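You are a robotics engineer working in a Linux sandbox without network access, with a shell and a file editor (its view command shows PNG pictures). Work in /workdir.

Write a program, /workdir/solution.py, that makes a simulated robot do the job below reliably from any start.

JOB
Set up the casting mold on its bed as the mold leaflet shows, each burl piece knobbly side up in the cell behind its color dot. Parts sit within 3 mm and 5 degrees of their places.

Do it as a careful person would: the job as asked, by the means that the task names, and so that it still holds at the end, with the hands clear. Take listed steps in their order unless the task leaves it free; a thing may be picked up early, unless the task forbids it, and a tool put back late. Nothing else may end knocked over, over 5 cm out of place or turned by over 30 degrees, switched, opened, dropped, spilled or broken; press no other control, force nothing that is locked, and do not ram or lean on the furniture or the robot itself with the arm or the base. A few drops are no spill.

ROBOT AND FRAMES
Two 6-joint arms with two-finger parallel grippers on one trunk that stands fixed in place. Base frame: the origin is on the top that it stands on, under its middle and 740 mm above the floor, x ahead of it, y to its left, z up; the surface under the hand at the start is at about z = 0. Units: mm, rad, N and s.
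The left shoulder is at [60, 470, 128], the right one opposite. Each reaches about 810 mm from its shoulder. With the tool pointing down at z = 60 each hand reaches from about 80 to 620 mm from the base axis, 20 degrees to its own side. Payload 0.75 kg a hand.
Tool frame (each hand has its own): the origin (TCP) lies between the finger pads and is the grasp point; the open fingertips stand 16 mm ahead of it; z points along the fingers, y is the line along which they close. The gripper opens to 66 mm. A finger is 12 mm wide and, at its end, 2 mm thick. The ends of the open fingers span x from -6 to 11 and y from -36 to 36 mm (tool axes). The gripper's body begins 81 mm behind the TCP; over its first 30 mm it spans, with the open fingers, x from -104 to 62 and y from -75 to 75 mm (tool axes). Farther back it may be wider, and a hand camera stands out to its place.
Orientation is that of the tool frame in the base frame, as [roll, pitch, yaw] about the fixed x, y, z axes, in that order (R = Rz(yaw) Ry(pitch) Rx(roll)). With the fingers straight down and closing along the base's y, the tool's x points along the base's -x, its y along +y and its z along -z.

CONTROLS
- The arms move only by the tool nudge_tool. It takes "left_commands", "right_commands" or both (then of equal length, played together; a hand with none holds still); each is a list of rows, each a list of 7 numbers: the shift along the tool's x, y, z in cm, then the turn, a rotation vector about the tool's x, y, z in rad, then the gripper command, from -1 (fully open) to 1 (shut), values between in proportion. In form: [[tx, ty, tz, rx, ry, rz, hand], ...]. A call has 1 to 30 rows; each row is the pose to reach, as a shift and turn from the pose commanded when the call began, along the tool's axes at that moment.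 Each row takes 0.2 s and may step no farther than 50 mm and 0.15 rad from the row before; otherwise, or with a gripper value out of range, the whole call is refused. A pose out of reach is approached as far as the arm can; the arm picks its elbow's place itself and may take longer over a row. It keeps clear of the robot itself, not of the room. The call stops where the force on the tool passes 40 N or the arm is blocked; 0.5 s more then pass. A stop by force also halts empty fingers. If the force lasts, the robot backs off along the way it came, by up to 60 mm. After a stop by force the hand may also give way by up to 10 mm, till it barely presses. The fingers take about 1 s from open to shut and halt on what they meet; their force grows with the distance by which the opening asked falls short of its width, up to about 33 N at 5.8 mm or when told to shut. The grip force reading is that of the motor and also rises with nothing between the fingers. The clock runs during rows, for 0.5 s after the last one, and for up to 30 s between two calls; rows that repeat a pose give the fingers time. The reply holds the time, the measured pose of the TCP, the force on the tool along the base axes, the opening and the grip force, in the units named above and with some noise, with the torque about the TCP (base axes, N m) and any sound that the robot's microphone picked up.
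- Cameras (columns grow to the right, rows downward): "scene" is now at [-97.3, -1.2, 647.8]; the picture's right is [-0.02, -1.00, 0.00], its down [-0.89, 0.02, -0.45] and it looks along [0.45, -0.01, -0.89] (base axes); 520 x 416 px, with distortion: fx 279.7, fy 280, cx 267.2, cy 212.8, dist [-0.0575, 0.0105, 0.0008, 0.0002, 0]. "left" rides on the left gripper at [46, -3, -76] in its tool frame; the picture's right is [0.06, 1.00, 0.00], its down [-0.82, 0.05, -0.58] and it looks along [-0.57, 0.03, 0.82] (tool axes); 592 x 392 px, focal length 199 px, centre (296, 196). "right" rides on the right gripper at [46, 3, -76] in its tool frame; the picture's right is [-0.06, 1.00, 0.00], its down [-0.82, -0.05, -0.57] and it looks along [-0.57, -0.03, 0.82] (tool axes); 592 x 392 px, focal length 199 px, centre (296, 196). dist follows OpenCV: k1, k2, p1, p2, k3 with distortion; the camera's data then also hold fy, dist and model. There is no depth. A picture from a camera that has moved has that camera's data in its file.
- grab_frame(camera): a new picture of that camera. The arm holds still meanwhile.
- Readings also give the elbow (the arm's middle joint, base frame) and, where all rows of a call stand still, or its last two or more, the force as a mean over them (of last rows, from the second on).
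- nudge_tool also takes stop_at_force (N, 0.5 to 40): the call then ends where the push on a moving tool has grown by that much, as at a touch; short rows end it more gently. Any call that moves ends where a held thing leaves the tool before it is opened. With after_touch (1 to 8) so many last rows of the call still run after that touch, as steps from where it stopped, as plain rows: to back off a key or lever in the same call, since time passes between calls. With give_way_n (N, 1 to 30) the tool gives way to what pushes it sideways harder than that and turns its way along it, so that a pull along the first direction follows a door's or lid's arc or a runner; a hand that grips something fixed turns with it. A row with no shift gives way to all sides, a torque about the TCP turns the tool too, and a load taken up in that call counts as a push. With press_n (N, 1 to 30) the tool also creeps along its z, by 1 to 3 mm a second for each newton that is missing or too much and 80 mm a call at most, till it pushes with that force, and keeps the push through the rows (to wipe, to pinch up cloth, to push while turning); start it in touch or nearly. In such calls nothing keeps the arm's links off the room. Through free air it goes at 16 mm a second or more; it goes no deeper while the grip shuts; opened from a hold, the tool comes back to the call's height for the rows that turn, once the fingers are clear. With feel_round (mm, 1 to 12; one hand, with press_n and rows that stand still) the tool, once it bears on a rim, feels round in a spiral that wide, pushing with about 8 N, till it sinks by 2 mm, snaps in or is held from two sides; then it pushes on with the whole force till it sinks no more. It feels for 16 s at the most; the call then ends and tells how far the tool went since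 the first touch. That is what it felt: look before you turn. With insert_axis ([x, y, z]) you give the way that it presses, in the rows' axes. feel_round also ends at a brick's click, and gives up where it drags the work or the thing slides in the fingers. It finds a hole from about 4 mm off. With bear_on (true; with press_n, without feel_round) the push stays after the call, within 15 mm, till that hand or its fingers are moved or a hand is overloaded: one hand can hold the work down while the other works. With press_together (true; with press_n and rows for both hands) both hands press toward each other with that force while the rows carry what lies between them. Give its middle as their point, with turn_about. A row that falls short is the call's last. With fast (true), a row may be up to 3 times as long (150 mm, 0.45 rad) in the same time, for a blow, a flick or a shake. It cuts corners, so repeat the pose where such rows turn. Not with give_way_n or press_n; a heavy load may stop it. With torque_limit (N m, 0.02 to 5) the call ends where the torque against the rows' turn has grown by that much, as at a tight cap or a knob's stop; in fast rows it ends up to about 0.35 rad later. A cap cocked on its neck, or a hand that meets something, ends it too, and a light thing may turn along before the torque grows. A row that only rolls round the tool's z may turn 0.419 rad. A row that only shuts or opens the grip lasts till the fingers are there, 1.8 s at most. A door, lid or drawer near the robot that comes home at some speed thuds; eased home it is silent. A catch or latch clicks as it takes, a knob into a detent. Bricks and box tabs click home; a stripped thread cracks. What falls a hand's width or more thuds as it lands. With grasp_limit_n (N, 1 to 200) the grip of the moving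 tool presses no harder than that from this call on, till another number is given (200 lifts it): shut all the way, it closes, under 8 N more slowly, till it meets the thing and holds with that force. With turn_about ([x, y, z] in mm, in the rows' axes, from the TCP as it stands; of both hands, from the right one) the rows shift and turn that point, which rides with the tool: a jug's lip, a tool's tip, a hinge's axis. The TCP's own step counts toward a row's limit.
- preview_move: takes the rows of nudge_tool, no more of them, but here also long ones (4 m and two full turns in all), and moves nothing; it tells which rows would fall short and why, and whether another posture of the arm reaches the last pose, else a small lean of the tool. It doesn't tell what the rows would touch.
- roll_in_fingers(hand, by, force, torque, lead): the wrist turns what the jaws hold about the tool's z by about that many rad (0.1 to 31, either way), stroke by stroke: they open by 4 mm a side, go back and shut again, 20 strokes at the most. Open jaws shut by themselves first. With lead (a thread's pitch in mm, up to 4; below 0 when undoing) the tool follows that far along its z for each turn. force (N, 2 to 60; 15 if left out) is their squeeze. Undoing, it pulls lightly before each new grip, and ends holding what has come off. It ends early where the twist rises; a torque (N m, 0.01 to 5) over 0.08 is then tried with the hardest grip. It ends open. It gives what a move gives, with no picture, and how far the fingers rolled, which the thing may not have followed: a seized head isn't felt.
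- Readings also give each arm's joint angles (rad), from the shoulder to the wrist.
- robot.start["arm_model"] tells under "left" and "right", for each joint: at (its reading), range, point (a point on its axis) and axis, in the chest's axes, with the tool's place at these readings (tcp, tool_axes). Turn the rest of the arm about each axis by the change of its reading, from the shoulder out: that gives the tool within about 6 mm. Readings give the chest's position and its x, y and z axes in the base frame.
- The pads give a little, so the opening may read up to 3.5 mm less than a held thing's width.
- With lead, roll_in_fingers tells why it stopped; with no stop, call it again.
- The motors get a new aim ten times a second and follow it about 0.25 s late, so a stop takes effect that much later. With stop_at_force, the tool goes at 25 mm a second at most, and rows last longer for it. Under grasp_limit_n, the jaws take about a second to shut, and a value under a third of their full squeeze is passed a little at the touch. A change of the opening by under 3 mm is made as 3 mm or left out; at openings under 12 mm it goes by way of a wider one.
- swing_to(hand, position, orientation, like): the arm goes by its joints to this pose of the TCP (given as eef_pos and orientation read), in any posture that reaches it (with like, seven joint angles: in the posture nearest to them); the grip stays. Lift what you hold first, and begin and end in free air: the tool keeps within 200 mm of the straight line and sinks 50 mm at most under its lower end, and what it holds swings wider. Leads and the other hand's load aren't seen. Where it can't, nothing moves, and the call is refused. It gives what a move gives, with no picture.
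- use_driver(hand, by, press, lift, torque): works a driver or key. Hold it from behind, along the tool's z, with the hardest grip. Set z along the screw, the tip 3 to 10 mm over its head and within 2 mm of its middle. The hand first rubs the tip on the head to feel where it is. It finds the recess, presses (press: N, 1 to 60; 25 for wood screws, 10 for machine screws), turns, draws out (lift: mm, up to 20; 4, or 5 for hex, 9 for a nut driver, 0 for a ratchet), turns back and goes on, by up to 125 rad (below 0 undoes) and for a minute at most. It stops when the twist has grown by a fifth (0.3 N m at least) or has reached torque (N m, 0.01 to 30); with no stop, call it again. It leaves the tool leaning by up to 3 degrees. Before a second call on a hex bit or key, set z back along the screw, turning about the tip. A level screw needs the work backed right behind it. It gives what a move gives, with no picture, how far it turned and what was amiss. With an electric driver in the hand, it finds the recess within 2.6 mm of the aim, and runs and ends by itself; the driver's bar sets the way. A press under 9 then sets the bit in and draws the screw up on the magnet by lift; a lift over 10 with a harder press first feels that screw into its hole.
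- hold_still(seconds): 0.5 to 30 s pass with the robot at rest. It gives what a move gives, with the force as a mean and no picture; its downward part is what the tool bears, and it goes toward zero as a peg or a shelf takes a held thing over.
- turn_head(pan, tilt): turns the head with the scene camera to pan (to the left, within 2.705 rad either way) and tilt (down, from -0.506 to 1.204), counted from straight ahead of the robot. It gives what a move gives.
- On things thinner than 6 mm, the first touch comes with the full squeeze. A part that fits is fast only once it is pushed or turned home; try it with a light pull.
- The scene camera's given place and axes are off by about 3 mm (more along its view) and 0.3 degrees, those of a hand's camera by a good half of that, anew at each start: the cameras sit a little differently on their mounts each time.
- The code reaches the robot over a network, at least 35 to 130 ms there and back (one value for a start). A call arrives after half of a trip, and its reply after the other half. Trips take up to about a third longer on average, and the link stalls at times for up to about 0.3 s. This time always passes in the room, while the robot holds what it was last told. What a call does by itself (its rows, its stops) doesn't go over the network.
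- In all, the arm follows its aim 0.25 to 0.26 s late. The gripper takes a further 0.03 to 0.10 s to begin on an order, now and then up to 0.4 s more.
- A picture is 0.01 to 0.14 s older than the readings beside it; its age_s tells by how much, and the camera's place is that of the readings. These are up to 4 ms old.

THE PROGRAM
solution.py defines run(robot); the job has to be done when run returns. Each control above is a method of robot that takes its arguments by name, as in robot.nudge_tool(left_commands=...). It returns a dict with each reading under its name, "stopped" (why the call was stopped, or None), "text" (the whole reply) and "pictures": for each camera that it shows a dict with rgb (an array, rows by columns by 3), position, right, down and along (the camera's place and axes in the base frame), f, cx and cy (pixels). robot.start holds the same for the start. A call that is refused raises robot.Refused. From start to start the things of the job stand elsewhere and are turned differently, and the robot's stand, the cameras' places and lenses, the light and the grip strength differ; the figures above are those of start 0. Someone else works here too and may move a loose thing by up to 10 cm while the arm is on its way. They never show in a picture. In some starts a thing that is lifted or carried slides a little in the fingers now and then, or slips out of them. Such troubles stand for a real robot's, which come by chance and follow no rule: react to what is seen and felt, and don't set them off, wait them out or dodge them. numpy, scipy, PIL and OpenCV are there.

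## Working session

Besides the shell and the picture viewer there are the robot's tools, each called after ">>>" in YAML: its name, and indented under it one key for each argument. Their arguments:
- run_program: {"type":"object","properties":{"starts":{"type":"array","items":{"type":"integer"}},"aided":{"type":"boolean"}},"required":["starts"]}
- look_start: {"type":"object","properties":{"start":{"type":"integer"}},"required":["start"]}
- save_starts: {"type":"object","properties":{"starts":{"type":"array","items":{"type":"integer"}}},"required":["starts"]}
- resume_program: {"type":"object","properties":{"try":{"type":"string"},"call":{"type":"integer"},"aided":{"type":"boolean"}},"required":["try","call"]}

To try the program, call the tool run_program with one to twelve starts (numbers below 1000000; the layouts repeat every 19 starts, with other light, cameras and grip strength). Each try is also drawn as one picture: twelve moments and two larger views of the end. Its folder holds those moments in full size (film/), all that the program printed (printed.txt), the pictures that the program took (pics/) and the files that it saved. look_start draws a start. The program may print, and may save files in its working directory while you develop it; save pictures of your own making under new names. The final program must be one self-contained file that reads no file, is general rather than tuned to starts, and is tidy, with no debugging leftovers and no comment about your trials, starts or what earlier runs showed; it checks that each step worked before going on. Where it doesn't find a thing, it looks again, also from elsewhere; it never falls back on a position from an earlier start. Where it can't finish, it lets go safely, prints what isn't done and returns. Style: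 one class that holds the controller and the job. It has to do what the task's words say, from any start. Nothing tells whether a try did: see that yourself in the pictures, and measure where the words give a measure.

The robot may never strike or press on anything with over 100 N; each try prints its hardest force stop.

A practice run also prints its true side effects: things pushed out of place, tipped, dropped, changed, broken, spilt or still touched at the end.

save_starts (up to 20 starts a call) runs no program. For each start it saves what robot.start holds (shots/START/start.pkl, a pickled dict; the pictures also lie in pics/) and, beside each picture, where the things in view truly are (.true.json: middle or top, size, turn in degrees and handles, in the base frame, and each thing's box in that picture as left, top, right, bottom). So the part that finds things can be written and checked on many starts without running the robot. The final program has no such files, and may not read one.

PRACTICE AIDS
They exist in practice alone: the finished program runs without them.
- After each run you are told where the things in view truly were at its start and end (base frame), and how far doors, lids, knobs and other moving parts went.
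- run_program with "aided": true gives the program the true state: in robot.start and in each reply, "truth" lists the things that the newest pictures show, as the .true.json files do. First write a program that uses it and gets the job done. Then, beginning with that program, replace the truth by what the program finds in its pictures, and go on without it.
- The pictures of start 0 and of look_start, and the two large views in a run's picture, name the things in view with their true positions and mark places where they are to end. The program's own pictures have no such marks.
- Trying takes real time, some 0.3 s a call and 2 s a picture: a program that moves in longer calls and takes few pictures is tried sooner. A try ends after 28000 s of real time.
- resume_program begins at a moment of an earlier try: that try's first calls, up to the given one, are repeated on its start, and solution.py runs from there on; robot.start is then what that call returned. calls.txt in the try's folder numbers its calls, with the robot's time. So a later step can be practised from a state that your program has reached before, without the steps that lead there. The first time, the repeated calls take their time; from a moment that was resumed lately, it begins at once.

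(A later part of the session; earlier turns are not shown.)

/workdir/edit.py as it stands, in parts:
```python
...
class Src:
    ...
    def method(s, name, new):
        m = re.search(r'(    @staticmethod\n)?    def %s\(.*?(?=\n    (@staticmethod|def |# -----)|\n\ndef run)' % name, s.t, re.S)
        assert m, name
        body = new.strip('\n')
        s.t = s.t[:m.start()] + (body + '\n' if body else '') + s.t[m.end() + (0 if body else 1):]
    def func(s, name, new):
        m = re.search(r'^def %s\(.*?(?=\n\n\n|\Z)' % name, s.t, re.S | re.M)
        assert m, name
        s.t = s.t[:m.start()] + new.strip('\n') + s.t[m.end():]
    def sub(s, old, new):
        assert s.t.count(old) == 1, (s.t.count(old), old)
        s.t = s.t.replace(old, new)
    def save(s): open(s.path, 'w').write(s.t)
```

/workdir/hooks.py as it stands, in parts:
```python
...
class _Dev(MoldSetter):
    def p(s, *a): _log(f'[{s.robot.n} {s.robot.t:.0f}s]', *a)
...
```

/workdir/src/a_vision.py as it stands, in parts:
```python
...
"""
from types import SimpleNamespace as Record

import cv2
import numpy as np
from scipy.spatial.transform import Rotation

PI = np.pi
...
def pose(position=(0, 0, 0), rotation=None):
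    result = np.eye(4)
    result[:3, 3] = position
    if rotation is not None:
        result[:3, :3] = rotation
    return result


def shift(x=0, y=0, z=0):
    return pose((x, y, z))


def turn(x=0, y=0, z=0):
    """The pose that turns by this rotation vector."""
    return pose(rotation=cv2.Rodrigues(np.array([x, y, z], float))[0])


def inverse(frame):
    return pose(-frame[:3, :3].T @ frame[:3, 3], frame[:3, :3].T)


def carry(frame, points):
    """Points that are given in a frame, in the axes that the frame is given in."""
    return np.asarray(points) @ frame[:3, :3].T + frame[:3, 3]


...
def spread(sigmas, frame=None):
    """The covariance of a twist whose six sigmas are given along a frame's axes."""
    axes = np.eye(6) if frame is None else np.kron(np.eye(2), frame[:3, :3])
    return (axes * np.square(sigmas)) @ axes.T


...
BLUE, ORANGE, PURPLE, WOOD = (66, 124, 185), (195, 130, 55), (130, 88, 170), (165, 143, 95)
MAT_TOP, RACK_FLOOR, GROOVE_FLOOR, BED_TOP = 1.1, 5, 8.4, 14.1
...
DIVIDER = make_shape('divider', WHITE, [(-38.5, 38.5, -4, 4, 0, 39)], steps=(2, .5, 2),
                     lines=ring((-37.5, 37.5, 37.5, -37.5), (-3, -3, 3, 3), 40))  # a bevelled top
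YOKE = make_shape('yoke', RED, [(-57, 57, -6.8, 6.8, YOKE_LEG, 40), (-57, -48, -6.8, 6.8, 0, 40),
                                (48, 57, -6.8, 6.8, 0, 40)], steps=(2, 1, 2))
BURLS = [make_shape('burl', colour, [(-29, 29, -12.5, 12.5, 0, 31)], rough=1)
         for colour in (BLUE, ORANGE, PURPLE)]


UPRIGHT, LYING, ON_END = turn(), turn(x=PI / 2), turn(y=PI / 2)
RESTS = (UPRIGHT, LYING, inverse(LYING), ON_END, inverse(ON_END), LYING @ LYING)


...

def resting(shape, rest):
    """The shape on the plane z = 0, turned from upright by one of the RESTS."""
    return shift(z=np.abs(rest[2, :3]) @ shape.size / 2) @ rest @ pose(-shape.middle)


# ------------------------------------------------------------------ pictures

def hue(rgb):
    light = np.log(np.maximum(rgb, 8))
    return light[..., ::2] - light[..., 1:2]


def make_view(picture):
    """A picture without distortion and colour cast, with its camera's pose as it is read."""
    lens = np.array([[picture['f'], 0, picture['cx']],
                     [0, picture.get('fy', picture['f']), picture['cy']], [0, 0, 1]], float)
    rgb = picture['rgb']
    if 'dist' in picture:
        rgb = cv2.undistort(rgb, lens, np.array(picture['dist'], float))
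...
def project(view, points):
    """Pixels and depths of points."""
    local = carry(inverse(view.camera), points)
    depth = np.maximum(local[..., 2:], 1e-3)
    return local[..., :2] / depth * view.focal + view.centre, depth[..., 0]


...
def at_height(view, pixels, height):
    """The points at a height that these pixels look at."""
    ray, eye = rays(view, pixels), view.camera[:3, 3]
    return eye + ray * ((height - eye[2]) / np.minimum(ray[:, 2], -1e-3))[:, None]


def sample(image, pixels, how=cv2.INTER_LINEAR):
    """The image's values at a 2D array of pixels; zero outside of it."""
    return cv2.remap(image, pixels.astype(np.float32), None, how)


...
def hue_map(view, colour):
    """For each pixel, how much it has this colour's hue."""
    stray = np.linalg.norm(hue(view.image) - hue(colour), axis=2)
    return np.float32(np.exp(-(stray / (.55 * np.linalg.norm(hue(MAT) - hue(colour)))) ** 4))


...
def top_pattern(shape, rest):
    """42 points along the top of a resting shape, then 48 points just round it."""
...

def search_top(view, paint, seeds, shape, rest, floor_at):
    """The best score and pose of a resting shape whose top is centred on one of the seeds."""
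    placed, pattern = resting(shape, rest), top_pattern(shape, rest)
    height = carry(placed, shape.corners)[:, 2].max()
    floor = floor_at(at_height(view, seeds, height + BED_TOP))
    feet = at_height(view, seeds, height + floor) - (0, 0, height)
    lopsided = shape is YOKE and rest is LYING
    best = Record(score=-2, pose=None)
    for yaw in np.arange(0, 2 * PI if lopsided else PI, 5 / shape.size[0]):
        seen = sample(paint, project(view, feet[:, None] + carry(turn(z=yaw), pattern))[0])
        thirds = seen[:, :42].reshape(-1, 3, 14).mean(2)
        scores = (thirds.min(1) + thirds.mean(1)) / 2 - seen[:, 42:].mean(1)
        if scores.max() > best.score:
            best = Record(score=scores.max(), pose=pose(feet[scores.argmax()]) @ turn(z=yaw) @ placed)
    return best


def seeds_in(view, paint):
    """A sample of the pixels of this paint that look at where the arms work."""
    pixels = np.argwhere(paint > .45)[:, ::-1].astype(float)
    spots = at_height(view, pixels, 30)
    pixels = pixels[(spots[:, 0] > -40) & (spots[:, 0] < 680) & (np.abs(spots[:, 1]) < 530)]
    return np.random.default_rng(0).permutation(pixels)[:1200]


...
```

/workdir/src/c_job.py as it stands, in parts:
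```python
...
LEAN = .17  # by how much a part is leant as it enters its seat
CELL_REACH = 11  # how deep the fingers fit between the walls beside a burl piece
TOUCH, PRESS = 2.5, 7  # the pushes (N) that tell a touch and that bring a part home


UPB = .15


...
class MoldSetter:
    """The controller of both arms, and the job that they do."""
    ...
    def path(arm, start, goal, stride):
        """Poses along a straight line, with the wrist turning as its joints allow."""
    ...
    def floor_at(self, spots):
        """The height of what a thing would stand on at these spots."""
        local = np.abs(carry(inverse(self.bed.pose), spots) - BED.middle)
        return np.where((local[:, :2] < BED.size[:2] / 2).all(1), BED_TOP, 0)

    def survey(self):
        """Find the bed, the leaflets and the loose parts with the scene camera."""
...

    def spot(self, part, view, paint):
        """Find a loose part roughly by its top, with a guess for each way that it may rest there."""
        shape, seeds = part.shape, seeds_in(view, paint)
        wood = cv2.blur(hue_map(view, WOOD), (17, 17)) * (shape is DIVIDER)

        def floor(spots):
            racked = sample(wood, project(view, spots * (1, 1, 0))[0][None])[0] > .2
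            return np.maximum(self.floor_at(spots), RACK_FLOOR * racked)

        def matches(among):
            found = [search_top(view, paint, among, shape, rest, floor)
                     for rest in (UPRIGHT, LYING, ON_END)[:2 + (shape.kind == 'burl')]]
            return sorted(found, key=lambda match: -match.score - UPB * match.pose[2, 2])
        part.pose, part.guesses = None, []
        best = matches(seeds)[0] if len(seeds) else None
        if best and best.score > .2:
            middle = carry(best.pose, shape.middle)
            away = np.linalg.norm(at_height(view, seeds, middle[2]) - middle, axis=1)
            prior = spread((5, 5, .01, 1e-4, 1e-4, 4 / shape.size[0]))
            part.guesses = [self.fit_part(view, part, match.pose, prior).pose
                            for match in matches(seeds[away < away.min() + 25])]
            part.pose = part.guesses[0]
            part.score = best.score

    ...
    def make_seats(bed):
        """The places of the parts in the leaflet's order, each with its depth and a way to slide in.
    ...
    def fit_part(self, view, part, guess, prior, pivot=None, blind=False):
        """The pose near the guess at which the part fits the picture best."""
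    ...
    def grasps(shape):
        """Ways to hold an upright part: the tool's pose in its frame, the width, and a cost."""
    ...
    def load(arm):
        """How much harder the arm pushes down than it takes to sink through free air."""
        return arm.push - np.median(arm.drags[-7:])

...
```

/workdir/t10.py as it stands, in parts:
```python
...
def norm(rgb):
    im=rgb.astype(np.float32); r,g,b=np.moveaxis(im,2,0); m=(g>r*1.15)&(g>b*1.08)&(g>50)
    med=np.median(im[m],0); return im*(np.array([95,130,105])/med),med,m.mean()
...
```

```bash
cd /workdir && cat hooks.py build.sh edit.py replay.py t27.py; nproc; ls runs
```

```text
# ================================================================== DEV HOOKS
import sys as _sys, pickle as _pk, time as _tm, os as _os, traceback as _tb
np.set_printoptions(precision=2, suppress=True, linewidth=200)
_DEG = np.array([1, 1, 1, 57.3, 57.3, 57.3])
_f = None
def _log(*a):
    global _f
    if _f is None: _f = open('dbg.txt', 'w')
    print(*a, file=_f, flush=True)
class _Rec:
    def __init__(s, robot):
        s._r = robot; s.start = robot.start; s.Refused = robot.Refused; s.log = []; s.n = 0; s.truth = None; s.t = 0
    def __getattr__(s, name):
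        def call(**kw):
            s.n += 1
            r = getattr(s._r, name)(**kw); s.log.append((name, kw, r)); s.truth = r.get('truth', s.truth); s.t = r.get('time', s.t)
            if r.get('stopped') or 'sound' in r.get('text', '').lower() or 'short' in r.get('text', '').lower(): _log(f'[{s.n}] TEXT', r['text'][:330].replace('\n', ' | '))
            return r
        return call
def _overlay(view, bodies, name):
    im = cv2.resize(view.image[..., ::-1].clip(0, 255).astype(np.uint8), None, fx=2, fy=2, interpolation=cv2.INTER_CUBIC)
    for b in bodies:
        for u in visible_edges(view, [b], bodies).pixels:
            cv2.circle(im, tuple(((u + .5) * 32 - 8).astype(int)), 12, (0, 0, 255) if b.shape is not YOKE else (255, 255, 0), -1, cv2.LINE_AA, 4)
    cv2.drawContours(im, [c * 2 for c in cv2.findContours(np.uint8(view.clear < .5), cv2.RETR_LIST, cv2.CHAIN_APPROX_NONE)[0]], -1, (0, 160, 160), 1)
    _os.makedirs('dbg', exist_ok=True); cv2.imwrite(f'dbg/{name}.jpg', im, [cv2.IMWRITE_JPEG_QUALITY, 88])
_align = align
_last = []
def align(*a, **k):
    f = _align(*a, **k); _last.append(f); return f
class _Dev(MoldSetter):
    def p(s, *a): _log(f'[{s.robot.n} {s.robot.t:.0f}s]', *a)
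    def survey(s, *a, **k):
        r = super().survey(*a, **k); _overlay(s.scene, s.bodies(), f'{s.robot.n:04d}_scene')
        s.p('survey', s.bed.pose[:2, 3], [(q.shape.kind, None if q.pose is None else (carry(q.pose, q.shape.middle).round().astype(int).tolist(), round(q.pose[2, 2]))) for q in s.parts if q.seat is None]); return r
    def look(s, arm, *a, **k):
        s.view = None
        try: return super().look(arm, *a, **k)
        finally: _overlay(s.view, s.bodies(), f'{s.robot.n:04d}_{arm.name}')
    def calibrate(s, arm, view):
        s.view = view; ok = super().calibrate(arm, view); f = _last[-1]
        s.p('  cal', arm.name, bool(ok), f'{f.matched:.0f}/{f.expected}', f.twist * _DEG); return ok
    def measure_held(s, arm, view):
        h = arm.hold; n = len(_last)
        try: return super().measure_held(arm, view)
        finally: _overlay(view, s.bodies(), f'{s.robot.n:04d}_{arm.name}'); ch = offset(arm.hold, h) * _DEG; s.p('  held' if np.abs(ch).max() < 2 else '  SLID', arm.held.shape.kind, [f'{f.matched:.0f}/{f.expected}' for f in _last[n:]], 'change', ch[::2].round(1), s.true_err(arm.held))
    def identify(s, view, part, *a, **k):
        h = part.pose; n = len(_last); ok = super().identify(view, part, *a, **k)
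        s.p('  ident', part.shape.kind, ok, [f'{f.matched:.0f}/{f.expected}' for f in _last[n:]], offset(part.pose, h) * _DEG, 'z %.1f up' % part.pose[2, 3], part.pose[:3, 2] * 57.3)
        _overlay(view, s.bodies(), f'{s.robot.n:04d}_id'); return ok
    def plan(s, *a, **k):
        t = _tm.process_time(); q = super().plan(*a, **k)
        s.p('plan', q.part.shape.kind, q.part.pose[:2, 3].round(), q.arm.name, q.seat.name if q.seat else q.goal[:2, 3], 'cost %.0f' % q.cost, 'lean %.0f' % np.degrees(np.arcsin(-q.grasp.tool[2, 0])), 'w', q.grasp.width, '%.1fs' % (_tm.process_time() - t)); return q
    def creep(s, arm, *tw, **k):
        twist = np.sum(tw, 0)
        try: super().creep(arm, *tw, **k)
        finally:
            e = offset(inverse(s.ref) @ arm.held.pose, np.eye(4)) * _DEG if arm.held and getattr(s, 'ref', None) is not None else offset(arm.tool, s.tgoal) * _DEG
            s.p('    creep', *('%.1f' % v for v in twist * _DEG), '->', *('%.1f' % v for v in e), 'load %.1f' % s.load(arm))
    def descend(s, arm, hold, goal, *a, **k):
        s.tgoal = goal @ inverse(hold); s.p('   descend', a, k); return super().descend(arm, hold, goal, *a, **k)
    def feel_in(s, arm, seat, nominal, *a):
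        s.ref = s.aim(seat, nominal); r = super().feel_in(arm, seat, nominal, *a); s.p('FEEL', seat.name, a, r); return r
    def stand_down(s, arm, spot, *a): s.p('RELAY', spot[:2, 3]); s.ref = spot; super().stand_down(arm, spot, *a)
    def set_gap(s, arm, gap):
        super().set_gap(arm, gap)
        if 58 < gap < 63 and _os.environ.get('NOPIC') is None:
            v = s.look(arm)
            if all(q.part for q in s.seats[:2]):
                s.p('WALLS', *[offset(inverse(q.pose) @ s.fit_part(v, q.part, q.part.pose, spread((.3, 1.5, .3, .04, .001, .002), q.pose)).pose @ shift(z=46), shift(z=46))[[1, 3]] * (1, 57.3) for q in s.seats[:2]])
    def let_go(s, arm, *a): s.tgoal = arm.tool; super().let_go(arm, *a)
    def withdraw(s, *a): s.p('WITHDRAW'); super().withdraw(*a)
    def take(s, *a):
        super().take(*a); s.ref = None
    def tap_along(s, arm, *a):
        e = lambda: ' '.join('%.1f' % v for v in offset(inverse(s.ref) @ arm.held.pose, np.eye(4)) * _DEG)
        n = s.robot.n; e0 = e(); super().tap_along(arm, *a); s.p('  TAP', s.robot.n - n, 'calls', e0, '=>', e())
    def true_err(s, part):
        if not s.robot.truth or part is None: return ''
        mid = carry(part.pose, part.shape.middle)
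        c = [t for t in s.robot.truth if part.shape.kind in t['name'] and 'holder' not in t['name'] and 'centre' in t]
        if not c: return ''
        t = min(c, key=lambda t: np.linalg.norm(np.array(t['centre']) - mid))
        return 'truth-est %s tilt %s (%.0f)' % ((np.array(t['centre']) - mid).round(1), t.get('tilt'), np.degrees(np.arccos(min(part.pose[2, 2], 1))))
    def aim(s, seat, nominal):
        s.ref = super().aim(seat, nominal); return s.ref
    def recover(s, *a, **k):
        s.p('RECOVER', repr(_sys.exc_info()[1])); s.ref = None; return super().recover(*a, **k)
    def is_seated(s, view, part, seat, *a, **k):
        ok = super().is_seated(view, part, seat, *a, **k); f = _last[-1]
        s.p('SEATED', seat.name, ok, f'{f.matched:.0f}/{f.expected}' if part.shape.kind != 'burl' else '%.2f' % hue_share(view, part, s.bodies()), min((offset(inverse(g) @ part.pose, np.eye(4)) * _DEG for g in s.alike(part.shape, seat.pose)), key=np.linalg.norm))
        _overlay(view, s.bodies(), f'{s.robot.n:04d}_seat'); return ok
def run(robot):
    cv2.setNumThreads(1); r = _Rec(robot); job = _Dev(r)
    try: job.run()
    finally:
        _pk.dump((r.start, r.log), open('log.pkl', 'wb')); print('cpu %.0f calls %d' % (_tm.process_time(), r.n))
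#!/bin/bash
cd /workdir; cat src/a_vision.py src/b_arm.py src/c_job.py > mold.py
if [ "$1" = final ]; then cp mold.py solution.py; else (echo "import os; os.environ['OPENBLAS_NUM_THREADS']='1'"; cat mold.py hooks.py $1) > solution.py; fi
python -c "import solution" && wc -l mold.py
import re
class Src:
    def __init__(s, path): s.path = path; s.t = open(path).read()
    def method(s, name, new):
        m = re.search(r'(    @staticmethod\n)?    def %s\(.*?(?=\n    (@staticmethod|def |# -----)|\n\ndef run)' % name, s.t, re.S)
        assert m, name
        body = new.strip('\n')
        s.t = s.t[:m.start()] + (body + '\n' if body else '') + s.t[m.end() + (0 if body else 1):]
    def func(s, name, new):
        m = re.search(r'^def %s\(.*?(?=\n\n\n|\Z)' % name, s.t, re.S | re.M)
        assert m, name
        s.t = s.t[:m.start()] + new.strip('\n') + s.t[m.end():]
    def sub(s, old, new):
        assert s.t.count(old) == 1, (s.t.count(old), old)
        s.t = s.t.replace(old, new)
    def save(s): open(s.path, 'w').write(s.t)
"""replay.py RUN : rerun that run's own solution.py on its log; dump cases (one per picture use) to tmp/cases_RUN.pkl"""
import sys, os, pickle, importlib.util, numpy as np, tempfile, copy
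def cases(run):
    out = f'/workdir/tmp/cases_{run}.pkl'
    if os.path.exists(out): return pickle.load(open(out, 'rb'))
    start, log = pickle.load(open(f'/workdir/runs/{run}/log.pkl', 'rb'))
    spec = importlib.util.spec_from_file_location('old', f'/workdir/runs/{run}/solution.py'); m = importlib.util.module_from_spec(spec); spec.loader.exec_module(m)
    class End(BaseException): pass
    class Fake:
        class Refused(Exception): pass
        def __init__(s): s.start = start; s.n = 0; s.t = 0; s.truth = None
        def __getattr__(s, name):
            def call(**kw):
                if s.n >= len(log) or log[s.n][0] != name: raise End
                s.n += 1; return log[s.n - 1][2]
            return call
    f = Fake(); res = []
    def snap(job, what, view, part, arm=None, **k):
        res.append(dict(what=what, n=f.n, picture=log[f.n - 1][2]['pictures'], camera=view.camera.copy(), clear=view.clear > .5, index=[i for i, p in enumerate(job.parts) if p is part][0],
            poses=[None if p.pose is None else p.pose.copy() for p in job.parts], bed=job.bed.pose, tool=arm and arm.tool.copy(), hold=arm and arm.hold.copy(), truth=log[f.n - 1][2].get('truth'), **k))
    m._log = m._overlay = lambda *a, **k: None
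    class J(m._Dev):
        def measure_held(s, arm, view, *a, **k):
            snap(s, 'held', view, arm.held, arm); return super().measure_held(arm, view, *a, **k)
        def identify(s, view, part, *a, **k):
            snap(s, 'id', view, part); return super().identify(view, part, *a, **k)
        def look(s, arm, *a, **k):
            v = super().look(arm, *a, **k); snap(s, 'look', v, s.parts[0], seated=[q.seat and q.seat.name for q in s.parts]); return v
        def is_seated(s, view, part, seat, *a, **k):
            snap(s, 'seat', view, part, seat=seat.pose); return super().is_seated(view, part, seat, *a, **k)
    try: J(f).run()
    except End: pass
    print(run, 'replayed', f.n, 'of', len(log)); pickle.dump(res, open(out, 'wb')); return res
def restore(M, c):
    """A job of module M in the state of a case: (job, view, part, arm)."""
    R = M.Record; job = M.MoldSetter.__new__(M.MoldSetter)
    job.bed = R(shape=M.BED, pose=c['bed']); job.seats = job.make_seats(c['bed']); job.leaflets = []
    job.parts = [R(shape=s, pose=p, guesses=[], seat=None) for s, p in zip([M.WALL] * 2 + [M.DIVIDER] * 4 + M.BURLS + [M.YOKE] * 2, c['poses'])]
    view = M.make_view(next(iter(c['picture'].values()))); view.camera = c['camera'].copy(); view.clear = np.float32(c['clear'])
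    part = job.parts[c['index']]
    return job, view, part, R(held=part, tool=c['tool'], hold=c['hold'])
if __name__ == '__main__':
    for r in sys.argv[1:]: print(len(cases(r)))
"""scene spotting on the 19 starts (all upright) and on the falls"""
import sys, pickle, json, glob, numpy as np, cv2, mold as M
cv2.setNumThreads(1)
class R:
    def __init__(s,pic): s.pic=pic
    def turn_head(s,**k): pass
    def grab_frame(s,camera): return {'pictures':{'scene':s.pic}}
def job(pic):
    j=M.MoldSetter.__new__(M.MoldSetter); j.robot=R(pic); j.arms=[]; j.bed=None; j.decoys=[]; j.seats=[]
    j.parts=[M.Record(shape=sh,pose=None,guesses=[],seat=None,troubles=0) for sh in [M.WALL]*2+[M.DIVIDER]*4+M.BURLS+[M.YOKE]*2]; return j
def show(j,truth):
    out=[]
    for p in j.parts:
        if p.pose is None: out.append(p.shape.kind[0]+':none'); continue
        m=M.carry(p.pose,p.shape.middle)
        c=[t for t in truth if p.shape.kind in t['name'] and 'holder' not in t['name'] and 'centre' in t]
        t=min(c,key=lambda t:np.linalg.norm(np.array(t['centre'])[:2]-m[:2])); d=np.linalg.norm(np.array(t['centre'])[:2]-m[:2])
        up=p.pose[2,2]>.7
        out.append(f"{p.shape.kind[0]}{d:.0f}"+('' if up and t['tilt']==0 else f"[{'U' if up else 'L'}/{t['tilt']}]"))
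    return ' '.join(out)
if __name__=='__main__':
  for run in sys.argv[1:]:
    st,log=pickle.load(open(f'runs/{run}/log.pkl','rb'))
    sc=[r for n,k,r in log if n=='grab_frame' and k['camera']=='scene']
    for r in (sc[1::2] if run.startswith('021') else sc[:1]):
        j=job(r['pictures']['scene']); j.survey(); print(run, show(j,r['truth']))
2
002_start7
003_start0
004_start0
005_start0
005_start4
005_start7
006_start0
007_start0
008_start0
009_start0
010_start1
010_start4
011_start0
012_start4
013_start4
014_start4
015_start4
016_start1
016_start2
016_start3
016_start4
016_start5
016_start6
017_start1
017_start4
017_start5
017_start7
018_start10
018_start11
018_start8
018_start9
019_start8
020_start0
020_start12
020_start13
020_start14
020_start15
020_start16
021_start10
021_start16
021_start8
```

```bash
cd /workdir
cat res.sh; grep -h "out of reach" runs/020_start15/dbg.txt | head -2 | cut -c1-420; cat x_fall.py; cat x_drop.py; cat t26.py
```

```text
#!/bin/bash
# usage: res.sh NNN : compact course of each start of a batch
for d in runs/$1_start*; do echo -n "${d#runs/}: "; grep -E "FEEL|SEATED|RECOVER|SLID|^\[[0-9]+\] TEXT|RELAY" $d/dbg.txt | awk '/FEEL/{printf "%s", ($NF=="True"?"+":"-")} /SEATED/{printf "%s%s%s ", substr($4,1,1),substr($5,1,1),(/True/?"":"!")} /RECOVER/{printf "R%s] ",$1} /SLID/{printf "~"} /TEXT/{printf "T"} /RELAY/{printf "relay "} END{print ""}'; done

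def _exp(s):
    s.survey()
    for arm in s.arms[::-1]: s.learn_arm(arm)
    rng = np.random.default_rng(int(abs(s.arms[0].errors[0]) * 1e6)); data = []
    for part in s.parts:
        try:
            costs = s.options(part, part.pose, True); h, k = np.unravel_index(costs.argmin(), costs.shape)
            arm, g = s.arms[h], list(s.grasps(part.shape))[k]
            s.inspect(Record(arm=arm, part=part, grasp=g)); before = part.pose.copy()
            s.take(arm, part, g)
            roll = rng.normal() * .1
            s.go(arm, shift(*rng.normal(size=2) * 4, -rng.uniform(0, 30)) @ arm.tool @ turn(x=roll))
            arm.held = None; s.set_gap(arm, 66); s.robot.hold_still(seconds=1)
        except Trouble as t:
            s.p('T', t)
            for a in s.arms: a.held = None; s.set_gap(a, 66)
            continue
        part.pose = None
        r = s.robot.grab_frame(camera=arm.name)
        ts = [t for t in r['truth'] if part.shape.kind in t['name'] and 'holder' not in t['name'] and 'centre' in t]
        if not ts: continue
        t = min(ts, key=lambda t: np.linalg.norm(np.array(t['centre'][:2]) - before[:2, 3]))
        views = []
        for dy in (0, 35):
            tool = pose((*t['centre'][:2], 0)) @ shift(*-before[:2, 3]) @ raised(before @ g.tool, 55) @ shift(y=dy)
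            try: s.travel(arm, tool, within=8)
            except Trouble: pass
            v = s.look(arm); views.append((s.robot.n, v.camera.copy(), v.clear > .5, arm.tool.copy()))
        s.park(arm); s.robot.grab_frame(camera='scene')
        data.append(dict(index=[i for i, p in enumerate(s.parts) if p is part][0], before=before, truth=t, views=views, scene=s.robot.n, bed=s.bed.pose, poses=[None if p.pose is None else p.pose.copy() for p in s.parts]))
        print(part.shape.kind, 'roll %.0f' % np.degrees(roll), 'moved', np.round(t['centre'][:2] - before[:2, 3]).astype(int), 'z', t['centre'][2], 'tilt', t['tilt'])
    _pk.dump(data, open('falls.pkl', 'wb'))
_Dev.run = _exp

def _exp(s):
    s.survey(); arm = s.arms[1]; s.learn_arm(arm)
    import itertools
    for part in s.parts[6:9]:
        part.guesses = []
        for depth, drop, margin in [(12,15,3.3),(12,15,9),(8,10,3.3),(8,10,9),(12,10,3.3),(12,6,3.3),(12,15,3.3),(12,15,9),(8,10,3.3),(8,10,9)]:
            gs = [g for g in s.grasps(part.shape)]
            costs = s.options(part, part.pose, True)[1]
            g = gs[costs.argmin()]
            g.tool = shift(z=12 - depth) @ g.tool
            s.take(arm, part, g)
            spot = pose(part.pose[:3, 3] * (1, 1, 0)) @ turn(z=np.arctan2(part.pose[1, 0], part.pose[0, 0]))
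            s.ref = spot
            s.reach(arm, raised(spot, 30) @ inverse(arm.hold), within=2.5)
            s.descend(arm, arm.hold, spot, drop)
            before = part.pose.copy(); gap = arm.gap
            arm.held = None
            MoldSetter.set_gap(s, arm, min(arm.gap + margin, 66))
            moved = offset(arm.tool @ arm.hold, before)
            s.go(arm, raised(arm.tool, 30), stride=6); s.set_gap(arm, 66)
            part.pose = spot.copy(); part.pose[:2, 3] = before[:2, 3]
            s.identify(s.look(arm), part)
            e = offset(inverse(before) @ part.pose, np.eye(4)) * _DEG
            s.p('DROP', s.parts.index(part) if 0 else '', depth, drop, margin, 'gap', gap, 'len %.1f cross %.1f z %.1f yaw %.1f' % (e[0], e[1], e[2], e[5]), 'handmoved', moved[:3].round(1), s.true_err(part))
_Dev.run = _exp
import pickle, numpy as np, cv2, sys
ims=[]
for run in sys.argv[2:]:
    st,log=pickle.load(open(f'runs/{run}/log.pkl','rb'))
    for d in pickle.load(open(f'runs/{run}/falls.pkl','rb')):
        if sys.argv[1] not in d['truth']['name']: continue
        n=d['views'][0][0]; im=next(iter(log[n-1][2]['pictures'].values()))['rgb'][20:270,130:460,::-1].copy()
        cv2.putText(im,f"{run[4:]} {n} z{d['truth']['centre'][2]:.0f} t{d['truth']['tilt']}",(3,14),0,.5,(0,255,255)); ims.append(im)
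while len(ims)%4: ims.append(ims[0]*0)
cv2.imwrite('tmp/z.png',np.vstack([np.hstack(ims[k:k+4]) for k in range(0,len(ims),4)]))
```

```bash
cd /workdir && python - <<'EOF'
import pickle,glob,numpy as np
for f in sorted(glob.glob('runs/01[78]*/log.pkl')+glob.glob('runs/020*/log.pkl')):
    st,log=pickle.load(open(f,'rb'))
    T={}
    for n,k,r in log:
        for t in r.get('truth') or []: T[t['name']]=t
    bed=[t for n,t in T.items() if 'bed' in n][0]
    if f.endswith('017_start1/log.pkl'): print(bed, [t for n,t in T.items() if 'burl' in n][0])
    print(f[5:17], [ (np.array(t['centre'])[:2]-np.array(bed.get('centre',bed.get('top')))[:2]).round(1).tolist() for n,t in T.items() if 'burl' in n])
EOF
```

```text
Traceback (most recent call last):
  File "<stdin>", line 7, in <module>
IndexError: list index out of range
```

```bash
cd /workdir && python - <<'EOF'
import pickle,glob,numpy as np
for f in sorted(glob.glob('runs/01[78]*/log.pkl')+glob.glob('runs/020*/log.pkl')):
    st,log=pickle.load(open(f,'rb'))
    T={}
    for n,k,r in log:
        for t in r.get('truth') or []: T[t['name']]=t
    if f.endswith('017_start1/log.pkl'): print(list(T), [t for n,t in T.items() if 'burl' in n][0])
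    w=np.mean([t['centre'] for n,t in T.items() if 'wall' in n and abs(t['centre'][1])<150 and abs(t['centre'][2]-31)<1],axis=0)
    print(f[5:17], [ (np.array(t['centre'])[:2]-w[:2]).round(1).tolist() for n,t in T.items() if 'burl' in n and abs(t['centre'][2]-31)<2])
st,log=pickle.load(open('runs/020_start15/log.pkl','rb'))
print([r['text'][:500] for n,k,r in log if 'reach' in r.get('text','')][:1])
EOF
```

```text
['slotted side wall', 'red clamp yoke', 'white mold divider', 'blue burl piece', 'orange burl piece', 'purple burl piece', 'white oil strainer', 'small steel washer', 'red exhaust valve', 'short green vane', 'red rim gasket', 'divider holder', 'mold leaflet', 'clear chamber tube', 'white blank cradle', 'flat middle plate', 'plate rest', 'flat black gasket', 'gasket rest'] {'name': 'blue burl piece', 'centre': [309.0, 36.0, 31.0], 'size': [25.0, 58.0, 33.0], 'yaw': -90.0, 'tilt': 0, 'foot_top_z': [14.0, 47.0]}
017_start1/l [[40.0, 35.0], [42.0, -3.0], [40.0, -38.0]]
017_start4/l [[-40.0, 38.0], [-40.0, 0.0], [-40.0, -39.0]]
017_start5/l [[42.0, 36.0], [41.0, 0.0], [44.0, -39.0]]
017_start7/l [[-43.0, 35.0], [-41.0, -3.0], [-44.0, -40.0]]
018_start10/ [[-42.0, 37.0], [-42.0, 1.0], [-40.0, -38.0]]
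018_start11/ [[-42.0, 38.0], [-42.0, 0.0], [-42.0, -39.0]]
018_start8/l [[42.0, 36.0], [41.0, -1.0], [43.0, -39.0]]
018_start9/l [[-42.0, 36.0], [-42.0, -2.0], [-43.0, -40.0]]
020_start0/l [[-41.0, 36.0], [-42.0, -3.0], [-42.0, -39.0]]
020_start12/ [[40.0, 38.0], [40.0, 1.0], [39.0, -37.0]]
numpy/_core/fromnumeric.py:3860: RuntimeWarning: Mean of empty slice.
  return _methods._mean(a, axis=axis, dtype=dtype,
numpy/_core/_methods.py:144: RuntimeWarning: invalid value encountered in scalar divide
  ret = ret.dtype.type(ret / rcount)
Traceback (most recent call last):
  File "<stdin>", line 9, in <module>
IndexError: invalid index to scalar variable.
```

```bash
cd /workdir && cat > fin.py <<'EOF'
"""fin.py RUN... : last true places of the parts against their nominal places (aided runs only)"""
import pickle,glob,sys,numpy as np
for pat in sys.argv[1:]:
  for f in sorted(glob.glob(f'runs/{pat}*/log.pkl')):
    st,log=pickle.load(open(f,'rb')); T={}
    for n,k,r in log:
        for t in r.get('truth') or []:
            if 'burl' in t['name']: T[t['name']]=t
    out=[]
    for n,y in (('blue',38),('orange',0),('purple',-38)):
        t=T[n+' burl piece']; c=np.array(t['centre'])
        out.append('(%d %d %d)'%((c[0]-10+25)%50-25,(c[1]-y+25)%50-25,(t['yaw']+180)%180-90))
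    print(f[5:16],*out)
EOF
python fin.py 017 018 020; python - <<'EOF'
import pickle
st,log=pickle.load(open('/workdir/runs/020_start15/log.pkl','rb'))
print([r['text'][:600] for n,k,r in log if 'reach' in r.get('text','')][:1])
EOF
```

```text
017_start1/ (-1 -2 0) (1 -2 1) (-1 1 2)
017_start4/ (1 0 1) (1 0 0) (1 -1 0)
017_start5/ (1 -2 0) (0 0 -4) (3 -1 2)
017_start7/ (-2 -2 1) (0 -2 1) (-3 -1 0)
018_start10 (-1 -1 1) (-1 1 1) (1 0 0)
018_start11 (-1 0 1) (-1 0 0) (-1 -1 0)
018_start8/ (1 -1 0) (0 0 0) (2 0 1)
018_start9/ (-1 -1 1) (-1 -1 0) (-2 -1 0)
020_start0/ (0 -1 2) (-1 -2 0) (-1 0 0)
020_start12 (-1 1 0) (-1 2 0) (-2 2 0)
020_start13 (1 0 2) (2 -2 -2) (2 0 0)
020_start14 (0 0 -1) (-1 1 -1) (-1 -1 -1)
020_start15 (-1 0 -2) (-1 1 0) (1 -1 0)
020_start16 (-1 1 0) (1 -1 0) (1 2 1)
['time: 694.5\nleft_eef_pos: [240.3, 503.5, 173.0]\nleft_orientation: [-3.11, 0.009, -3.141]\nleft_wrist_force: [1.3, -0.4, -0.3]\nleft_moment: [0.02, -0.01, 0.0]\nleft_finger_gap: 66.1\nleft_gripper_force: 0.1\nleft_joint angles: [-0.22, -0.579, 0.0, 2.281, 0.033, 1.44, -0.225]\nleft_elbow: [-51.9, 445.0, 411.8]\nright_eef_pos: [303.3, 24.4, 126.8]\nright_orientation: [-2.937, 0.133, -3.033]\nright_wrist_force: [-4.6, -11.2, -2.3]\nright_moment: [0.13, 0.02, 0.06]\nright_finger_gap: 6.8\nright_gripper_force: 31.9\nright_joint angles: [1.189, 0.988, 0.0, 0.323, -0.227, 1.943, 1.023]\nright_elbow: [164.9, -206.8']
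```

```bash
cd /workdir && cp -r src keep/src_021 && cat > ed1.py <<'EOF'
from edit import Src
v = Src('src/a_vision.py')
v.sub('''from types import SimpleNamespace as Record

import cv2
import numpy as np
from scipy.spatial.transform import Rotation
''', '''from itertools import product
from types import SimpleNamespace as Record

import cv2
import numpy as np
from scipy.spatial.distance import cdist
from scipy.spatial.transform import Rotation
''')
v.sub('''         for colour in (BLUE, ORANGE, PURPLE)]


UPRIGHT, LYING, ON_END = turn(), turn(x=PI / 2), turn(y=PI / 2)
RESTS = (UPRIGHT, LYING, inverse(LYING), ON_END, inverse(ON_END), LYING @ LYING)
''', '''         for colour in (BLUE, ORANGE, PURPLE)]

UPRIGHT, LYING, ON_END = turn(), turn(x=PI / 2), turn(y=PI / 2)
RESTS = (UPRIGHT, LYING, inverse(LYING), ON_END, inverse(ON_END), LYING @ LYING)
''')
v.func('resting', '''
def resting(shape, rest):
    """The shape on the plane z = 0, turned from upright by one of the RESTS."""
    return shift(z=np.abs(rest[2, :3]) @ shape.size / 2) @ rest @ pose(-shape.middle)


def rest_of(frame):
    """Which of the RESTS a pose is nearest to."""
    return max(RESTS, key=lambda rest: rest[2, :3] @ frame[2, :3])


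def tilt_of(frame):
    return np.arccos(min(rest_of(frame)[2, :3] @ frame[2, :3], 1))


def stands(frame):
    return rest_of(frame) is UPRIGHT and tilt_of(frame) < .12
''')
v.func('search_top', '''
def search_top(view, paint, seeds, shape, rest, floor_at):
    """The best score, seed and pose of a resting shape whose top is centred on one of the seeds."""
    placed, pattern = resting(shape, rest), top_pattern(shape, rest)
    height = carry(placed, shape.corners)[:, 2].max()
    floor = floor_at(at_height(view, seeds, height + BED_TOP))
    feet = at_height(view, seeds, height + floor) - (0, 0, height)
    lopsided = shape is YOKE and rest is LYING
    best = Record(score=-2)
    for yaw in np.arange(0, 2 * PI if lopsided else PI, 5 / shape.size[0]):
        seen = sample(paint, project(view, feet[:, None] + carry(turn(z=yaw), pattern))[0])
        thirds = seen[:, :42].reshape(-1, 3, 14).mean(2)
        scores = (thirds.min(1) + thirds.mean(1)) / 2 - seen[:, 42:].mean(1)
        k = scores.argmax()
        if scores[k] > best.score:
            best = Record(score=scores[k], seed=k, pose=pose(feet[k]) @ turn(z=yaw) @ placed)
    return best
''')
v.save()

j = Src('src/c_job.py')
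j.sub('''CELL_REACH = 11  # how deep the fingers fit between the walls beside a burl piece
TOUCH, PRESS = 2.5, 7  # the pushes (N) that tell a touch and that bring a part home


UPB = .15
''', '''CELL_REACH = 8  # how deep the fingers fit between the walls beside a burl piece
TOUCH, PRESS = 2.5, 7  # the pushes (N) that tell a touch and that bring a part home
PATIENCE = 16  # after so many troubles the job is given up
''')
j.method('spot', '''
    def spot(self, part, view, paint):
        """Find a loose part roughly by its top, with a guess for each way that it may rest there."""
        shape, seeds = part.shape, seeds_in(view, paint)
        wood = cv2.blur(hue_map(view, WOOD), (17, 17)) * (shape is DIVIDER)

        def floor(spots):
            racked = sample(wood, project(view, spots * (1, 1, 0))[0][None])[0] > .2
            return np.maximum(self.floor_at(spots), RACK_FLOOR * racked)

        def matches(among):
            found = [search_top(view, paint, among, shape, rest, floor)
                     for rest in (UPRIGHT, LYING, ON_END)[:2 + (shape.kind == 'burl')]]
            return sorted(found, key=lambda match: -match.score - .15 * stands(match.pose))
        best = matches(seeds)[0] if len(seeds) else None
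        if best and best.score > .2:
            spots = at_height(view, seeds, 30)
            near = np.linalg.norm(spots - spots[best.seed], axis=1) < 25
            prior = spread((5, 5, .01, 1e-4, 1e-4, 4 / shape.size[0]))
            part.guesses = [self.fit_part(view, part, match.pose, prior).pose
                            for match in matches(seeds[near])]
            part.pose = part.guesses[0]
''')
j.save()
EOF
python ed1.py && ./build.sh && cat > t28.py <<'EOF'
"""falls: spot in the scene picture, then identify in the hand views"""
import sys, pickle, numpy as np, cv2, mold as M, t27, time
cv2.setNumThreads(1)
def cases():
    import os
    if os.path.exists('tmp/fallcases.pkl'): return pickle.load(open('tmp/fallcases.pkl','rb'))
    out=[]
    for run in ('021_start8','021_start10','021_start16'):
        st,log=pickle.load(open(f'runs/{run}/log.pkl','rb'))
        for d in pickle.load(open(f'runs/{run}/falls.pkl','rb')):
            j=t27.job(log[d['scene']-1][2]['pictures']['scene']); j.survey()
            sh=j.parts[d['index']].shape; c=np.array(d['truth']['centre'])
            cand=[i for i,p in enumerate(j.parts) if p.shape is sh and p.pose is not None]
            i=min(cand,key=lambda i:np.linalg.norm(M.carry(j.parts[i].pose,sh.middle)[:2]-c[:2])) if cand else None
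            out.append(dict(run=run,d=d,index=i,poses=[p.pose for p in j.parts],guesses=i is not None and j.parts[i].guesses,bed=j.bed.pose,
               pics=[next(iter(log[v[0]-1][2]['pictures'].values())) for v in d['views']]))
    pickle.dump(out,open('tmp/fallcases.pkl','wb')); return out
def restore(c,k):
    job=M.MoldSetter.__new__(M.MoldSetter); job.bed=M.Record(shape=M.BED,pose=c['bed']); job.seats=job.make_seats(c['bed']); job.leaflets=[]
    job.parts=[M.Record(shape=s,pose=p,guesses=[],seat=None) for s,p in zip([M.WALL]*2+[M.DIVIDER]*4+M.BURLS+[M.YOKE]*2,c['poses'])]
    view=M.make_view(c['pics'][k]); v=c['d']['views'][k]; view.camera=v[1].copy(); view.clear=np.float32(v[2])
    part=job.parts[c['index']]; part.guesses=list(c['guesses']); return job,view,part
if __name__=='__main__':
    for c in cases():
        t=c['d']['truth']; 
        if c['index'] is None: print(c['run'],t['name'],'none'); continue
        sh=restore(c,0)[2].shape
        print(c['run'][4:],c['d']['views'][0][0],sh.kind,'z',t['centre'][2],'tilt',t['tilt'],[('ULLEED'[[r is M.rest_of(g) for r in M.RESTS].index(True)],(M.carry(g,sh.middle)-t['centre']).round().astype(int).tolist()) for g in c['guesses']])
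EOF
time python t28.py
```

```text
1326 mold.py
start8 62 wall z 6.0 tilt 90 [('L', [2, -3, 0]), ('U', [-18, -17, 17])]
start8 99 wall z 6.0 tilt 90 [('L', [1, -2, 0]), ('U', [-12, -21, 17])]
start8 132 divider z 35.0 tilt 0 [('U', [6, -10, -10]), ('L', [24, -12, -26])]
start8 166 divider z 11.0 tilt 114 [('L', [8, -8, -7]), ('U', [-10, -12, 9])]
start8 200 divider z 35.0 tilt 0 [('U', [6, -11, -10]), ('L', [19, -20, -26])]
start8 234 divider z 18.0 tilt 120 [('U', [-5, -14, 2]), ('L', [9, -16, -14])]
start8 261 burl z 13.0 tilt 90 [('U', [1, -1, 2]), ('L', [3, -4, 0]), ('E', [-24, 14, 16])]
start8 291 burl z 13.0 tilt 90 [('U', [-1, -4, 3]), ('L', [1, -5, -1]), ('E', [-31, 18, 16])]
start8 323 burl z 18.0 tilt 82 [('U', [3, -4, -2]), ('L', [5, -5, -6]), ('E', [-28, -1, 11])]
start8 355 yoke z 7.0 tilt 90 [('U', [-27, -4, 13]), ('L', [0, -3, 0])]
start8 385 yoke z 7.0 tilt 90 [('U', [-34, -16, 13]), ('L', [-1, -3, 0])]
start10 62 wall z 23.0 tilt 0 [('U', [-1, 0, 0]), ('L', [9, 3, -17])]
start10 99 wall z 6.0 tilt 90 [('L', [-3, 0, 0]), ('U', [-15, -9, 17])]
start10 137 divider z 35.0 tilt 0 [('U', [1, -8, -10]), ('L', [20, -26, -31])]
start10 168 divider z 35.0 tilt 0 [('U', [3, -7, -10]), ('L', [20, -18, -26])]
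start10 201 divider z 35.0 tilt 0 [('U', [0, -8, -10]), ('L', [44, -31, -26])]
start10 232 divider z 25.0 tilt 0 [('U', [-1, -2, 0]), ('L', [15, -12, -16])]
start10 260 burl z 29.0 tilt 90 [('E', [-2, -3, 0]), ('U', [10, -9, -14]), ('L', [9, -16, -17])]
start16 65 wall z 6.0 tilt 90 [('L', [-1, 4, 0]), ('U', [-17, 7, 17])]
start16 103 wall z 6.0 tilt 90 [('L', [1, 5, 0]), ('U', [-24, -4, 17])]
start16 136 divider z 21.0 tilt 45 [('U', [-2, -20, -1]), ('L', [8, -4, -17])]
start16 169 divider z 19.0 tilt 90 [('U', [-13, -6, 1]), ('L', [14, 5, -15])]
start16 220 divider z 18.0 tilt 60 [('U', [-7, -1, 2]), ('L', [7, -18, -14])]
start16 251 burl z 13.0 tilt 90 [('U', [-3, 5, 3]), ('L', [7, 1, 0]), ('E', [-28, 10, 16])]
start16 280 burl z 17.0 tilt 0 [('U', [1, 1, -2]), ('L', [3, 0, -5]), ('E', [-34, 6, 12])]
start16 309 burl z 29.0 tilt 90 [('U', [15, 1, -13]), ('E', [1, 3, 0]), ('L', [15, 0, -17])]
start16 341 yoke z 7.0 tilt 90 [('U', [-30, -8, 13]), ('L', [1, 6, 0])]
start16 370 yoke z 20.0 tilt 0 [('U', [1, 5, 0]), ('L', [-3, 14, -13])]
real	2m48.912s
user	3m2.678s
sys	0m7.444s
```

```bash
cd /workdir && cat > t29.py <<'EOF'
import sys, numpy as np, cv2, mold as M, t28
ims=[]
for c in t28.cases():
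    t=c['d']['truth']
    if sys.argv[1] not in t['name']: continue
    for k in (0,1)[:int(sys.argv[2])]:
        job,view,part=t28.restore(c,k); u=M.project(view,np.array(t['centre']))[0].astype(int); r=int(sys.argv[3])
        im=cv2.copyMakeBorder(view.image.clip(0,255).astype(np.uint8),r,r,r,r,0)[u[1]:u[1]+2*r,u[0]:u[0]+2*r,::-1]
        im=cv2.resize(im,(300,300),interpolation=cv2.INTER_CUBIC); cv2.putText(im,f"{c['run'][9:]}/{c['d']['views'][0][0]} z{t['centre'][2]:.0f} t{t['tilt']}",(3,14),0,.5,(0,255,255)); ims.append(im)
while len(ims)%4: ims.append(ims[0]*0)
cv2.imwrite('tmp/z.png',np.vstack([np.hstack(ims[k:k+4]) for k in range(0,len(ims),4)]))
EOF
python t29.py burl 1 60
```

```text
(no output)
```

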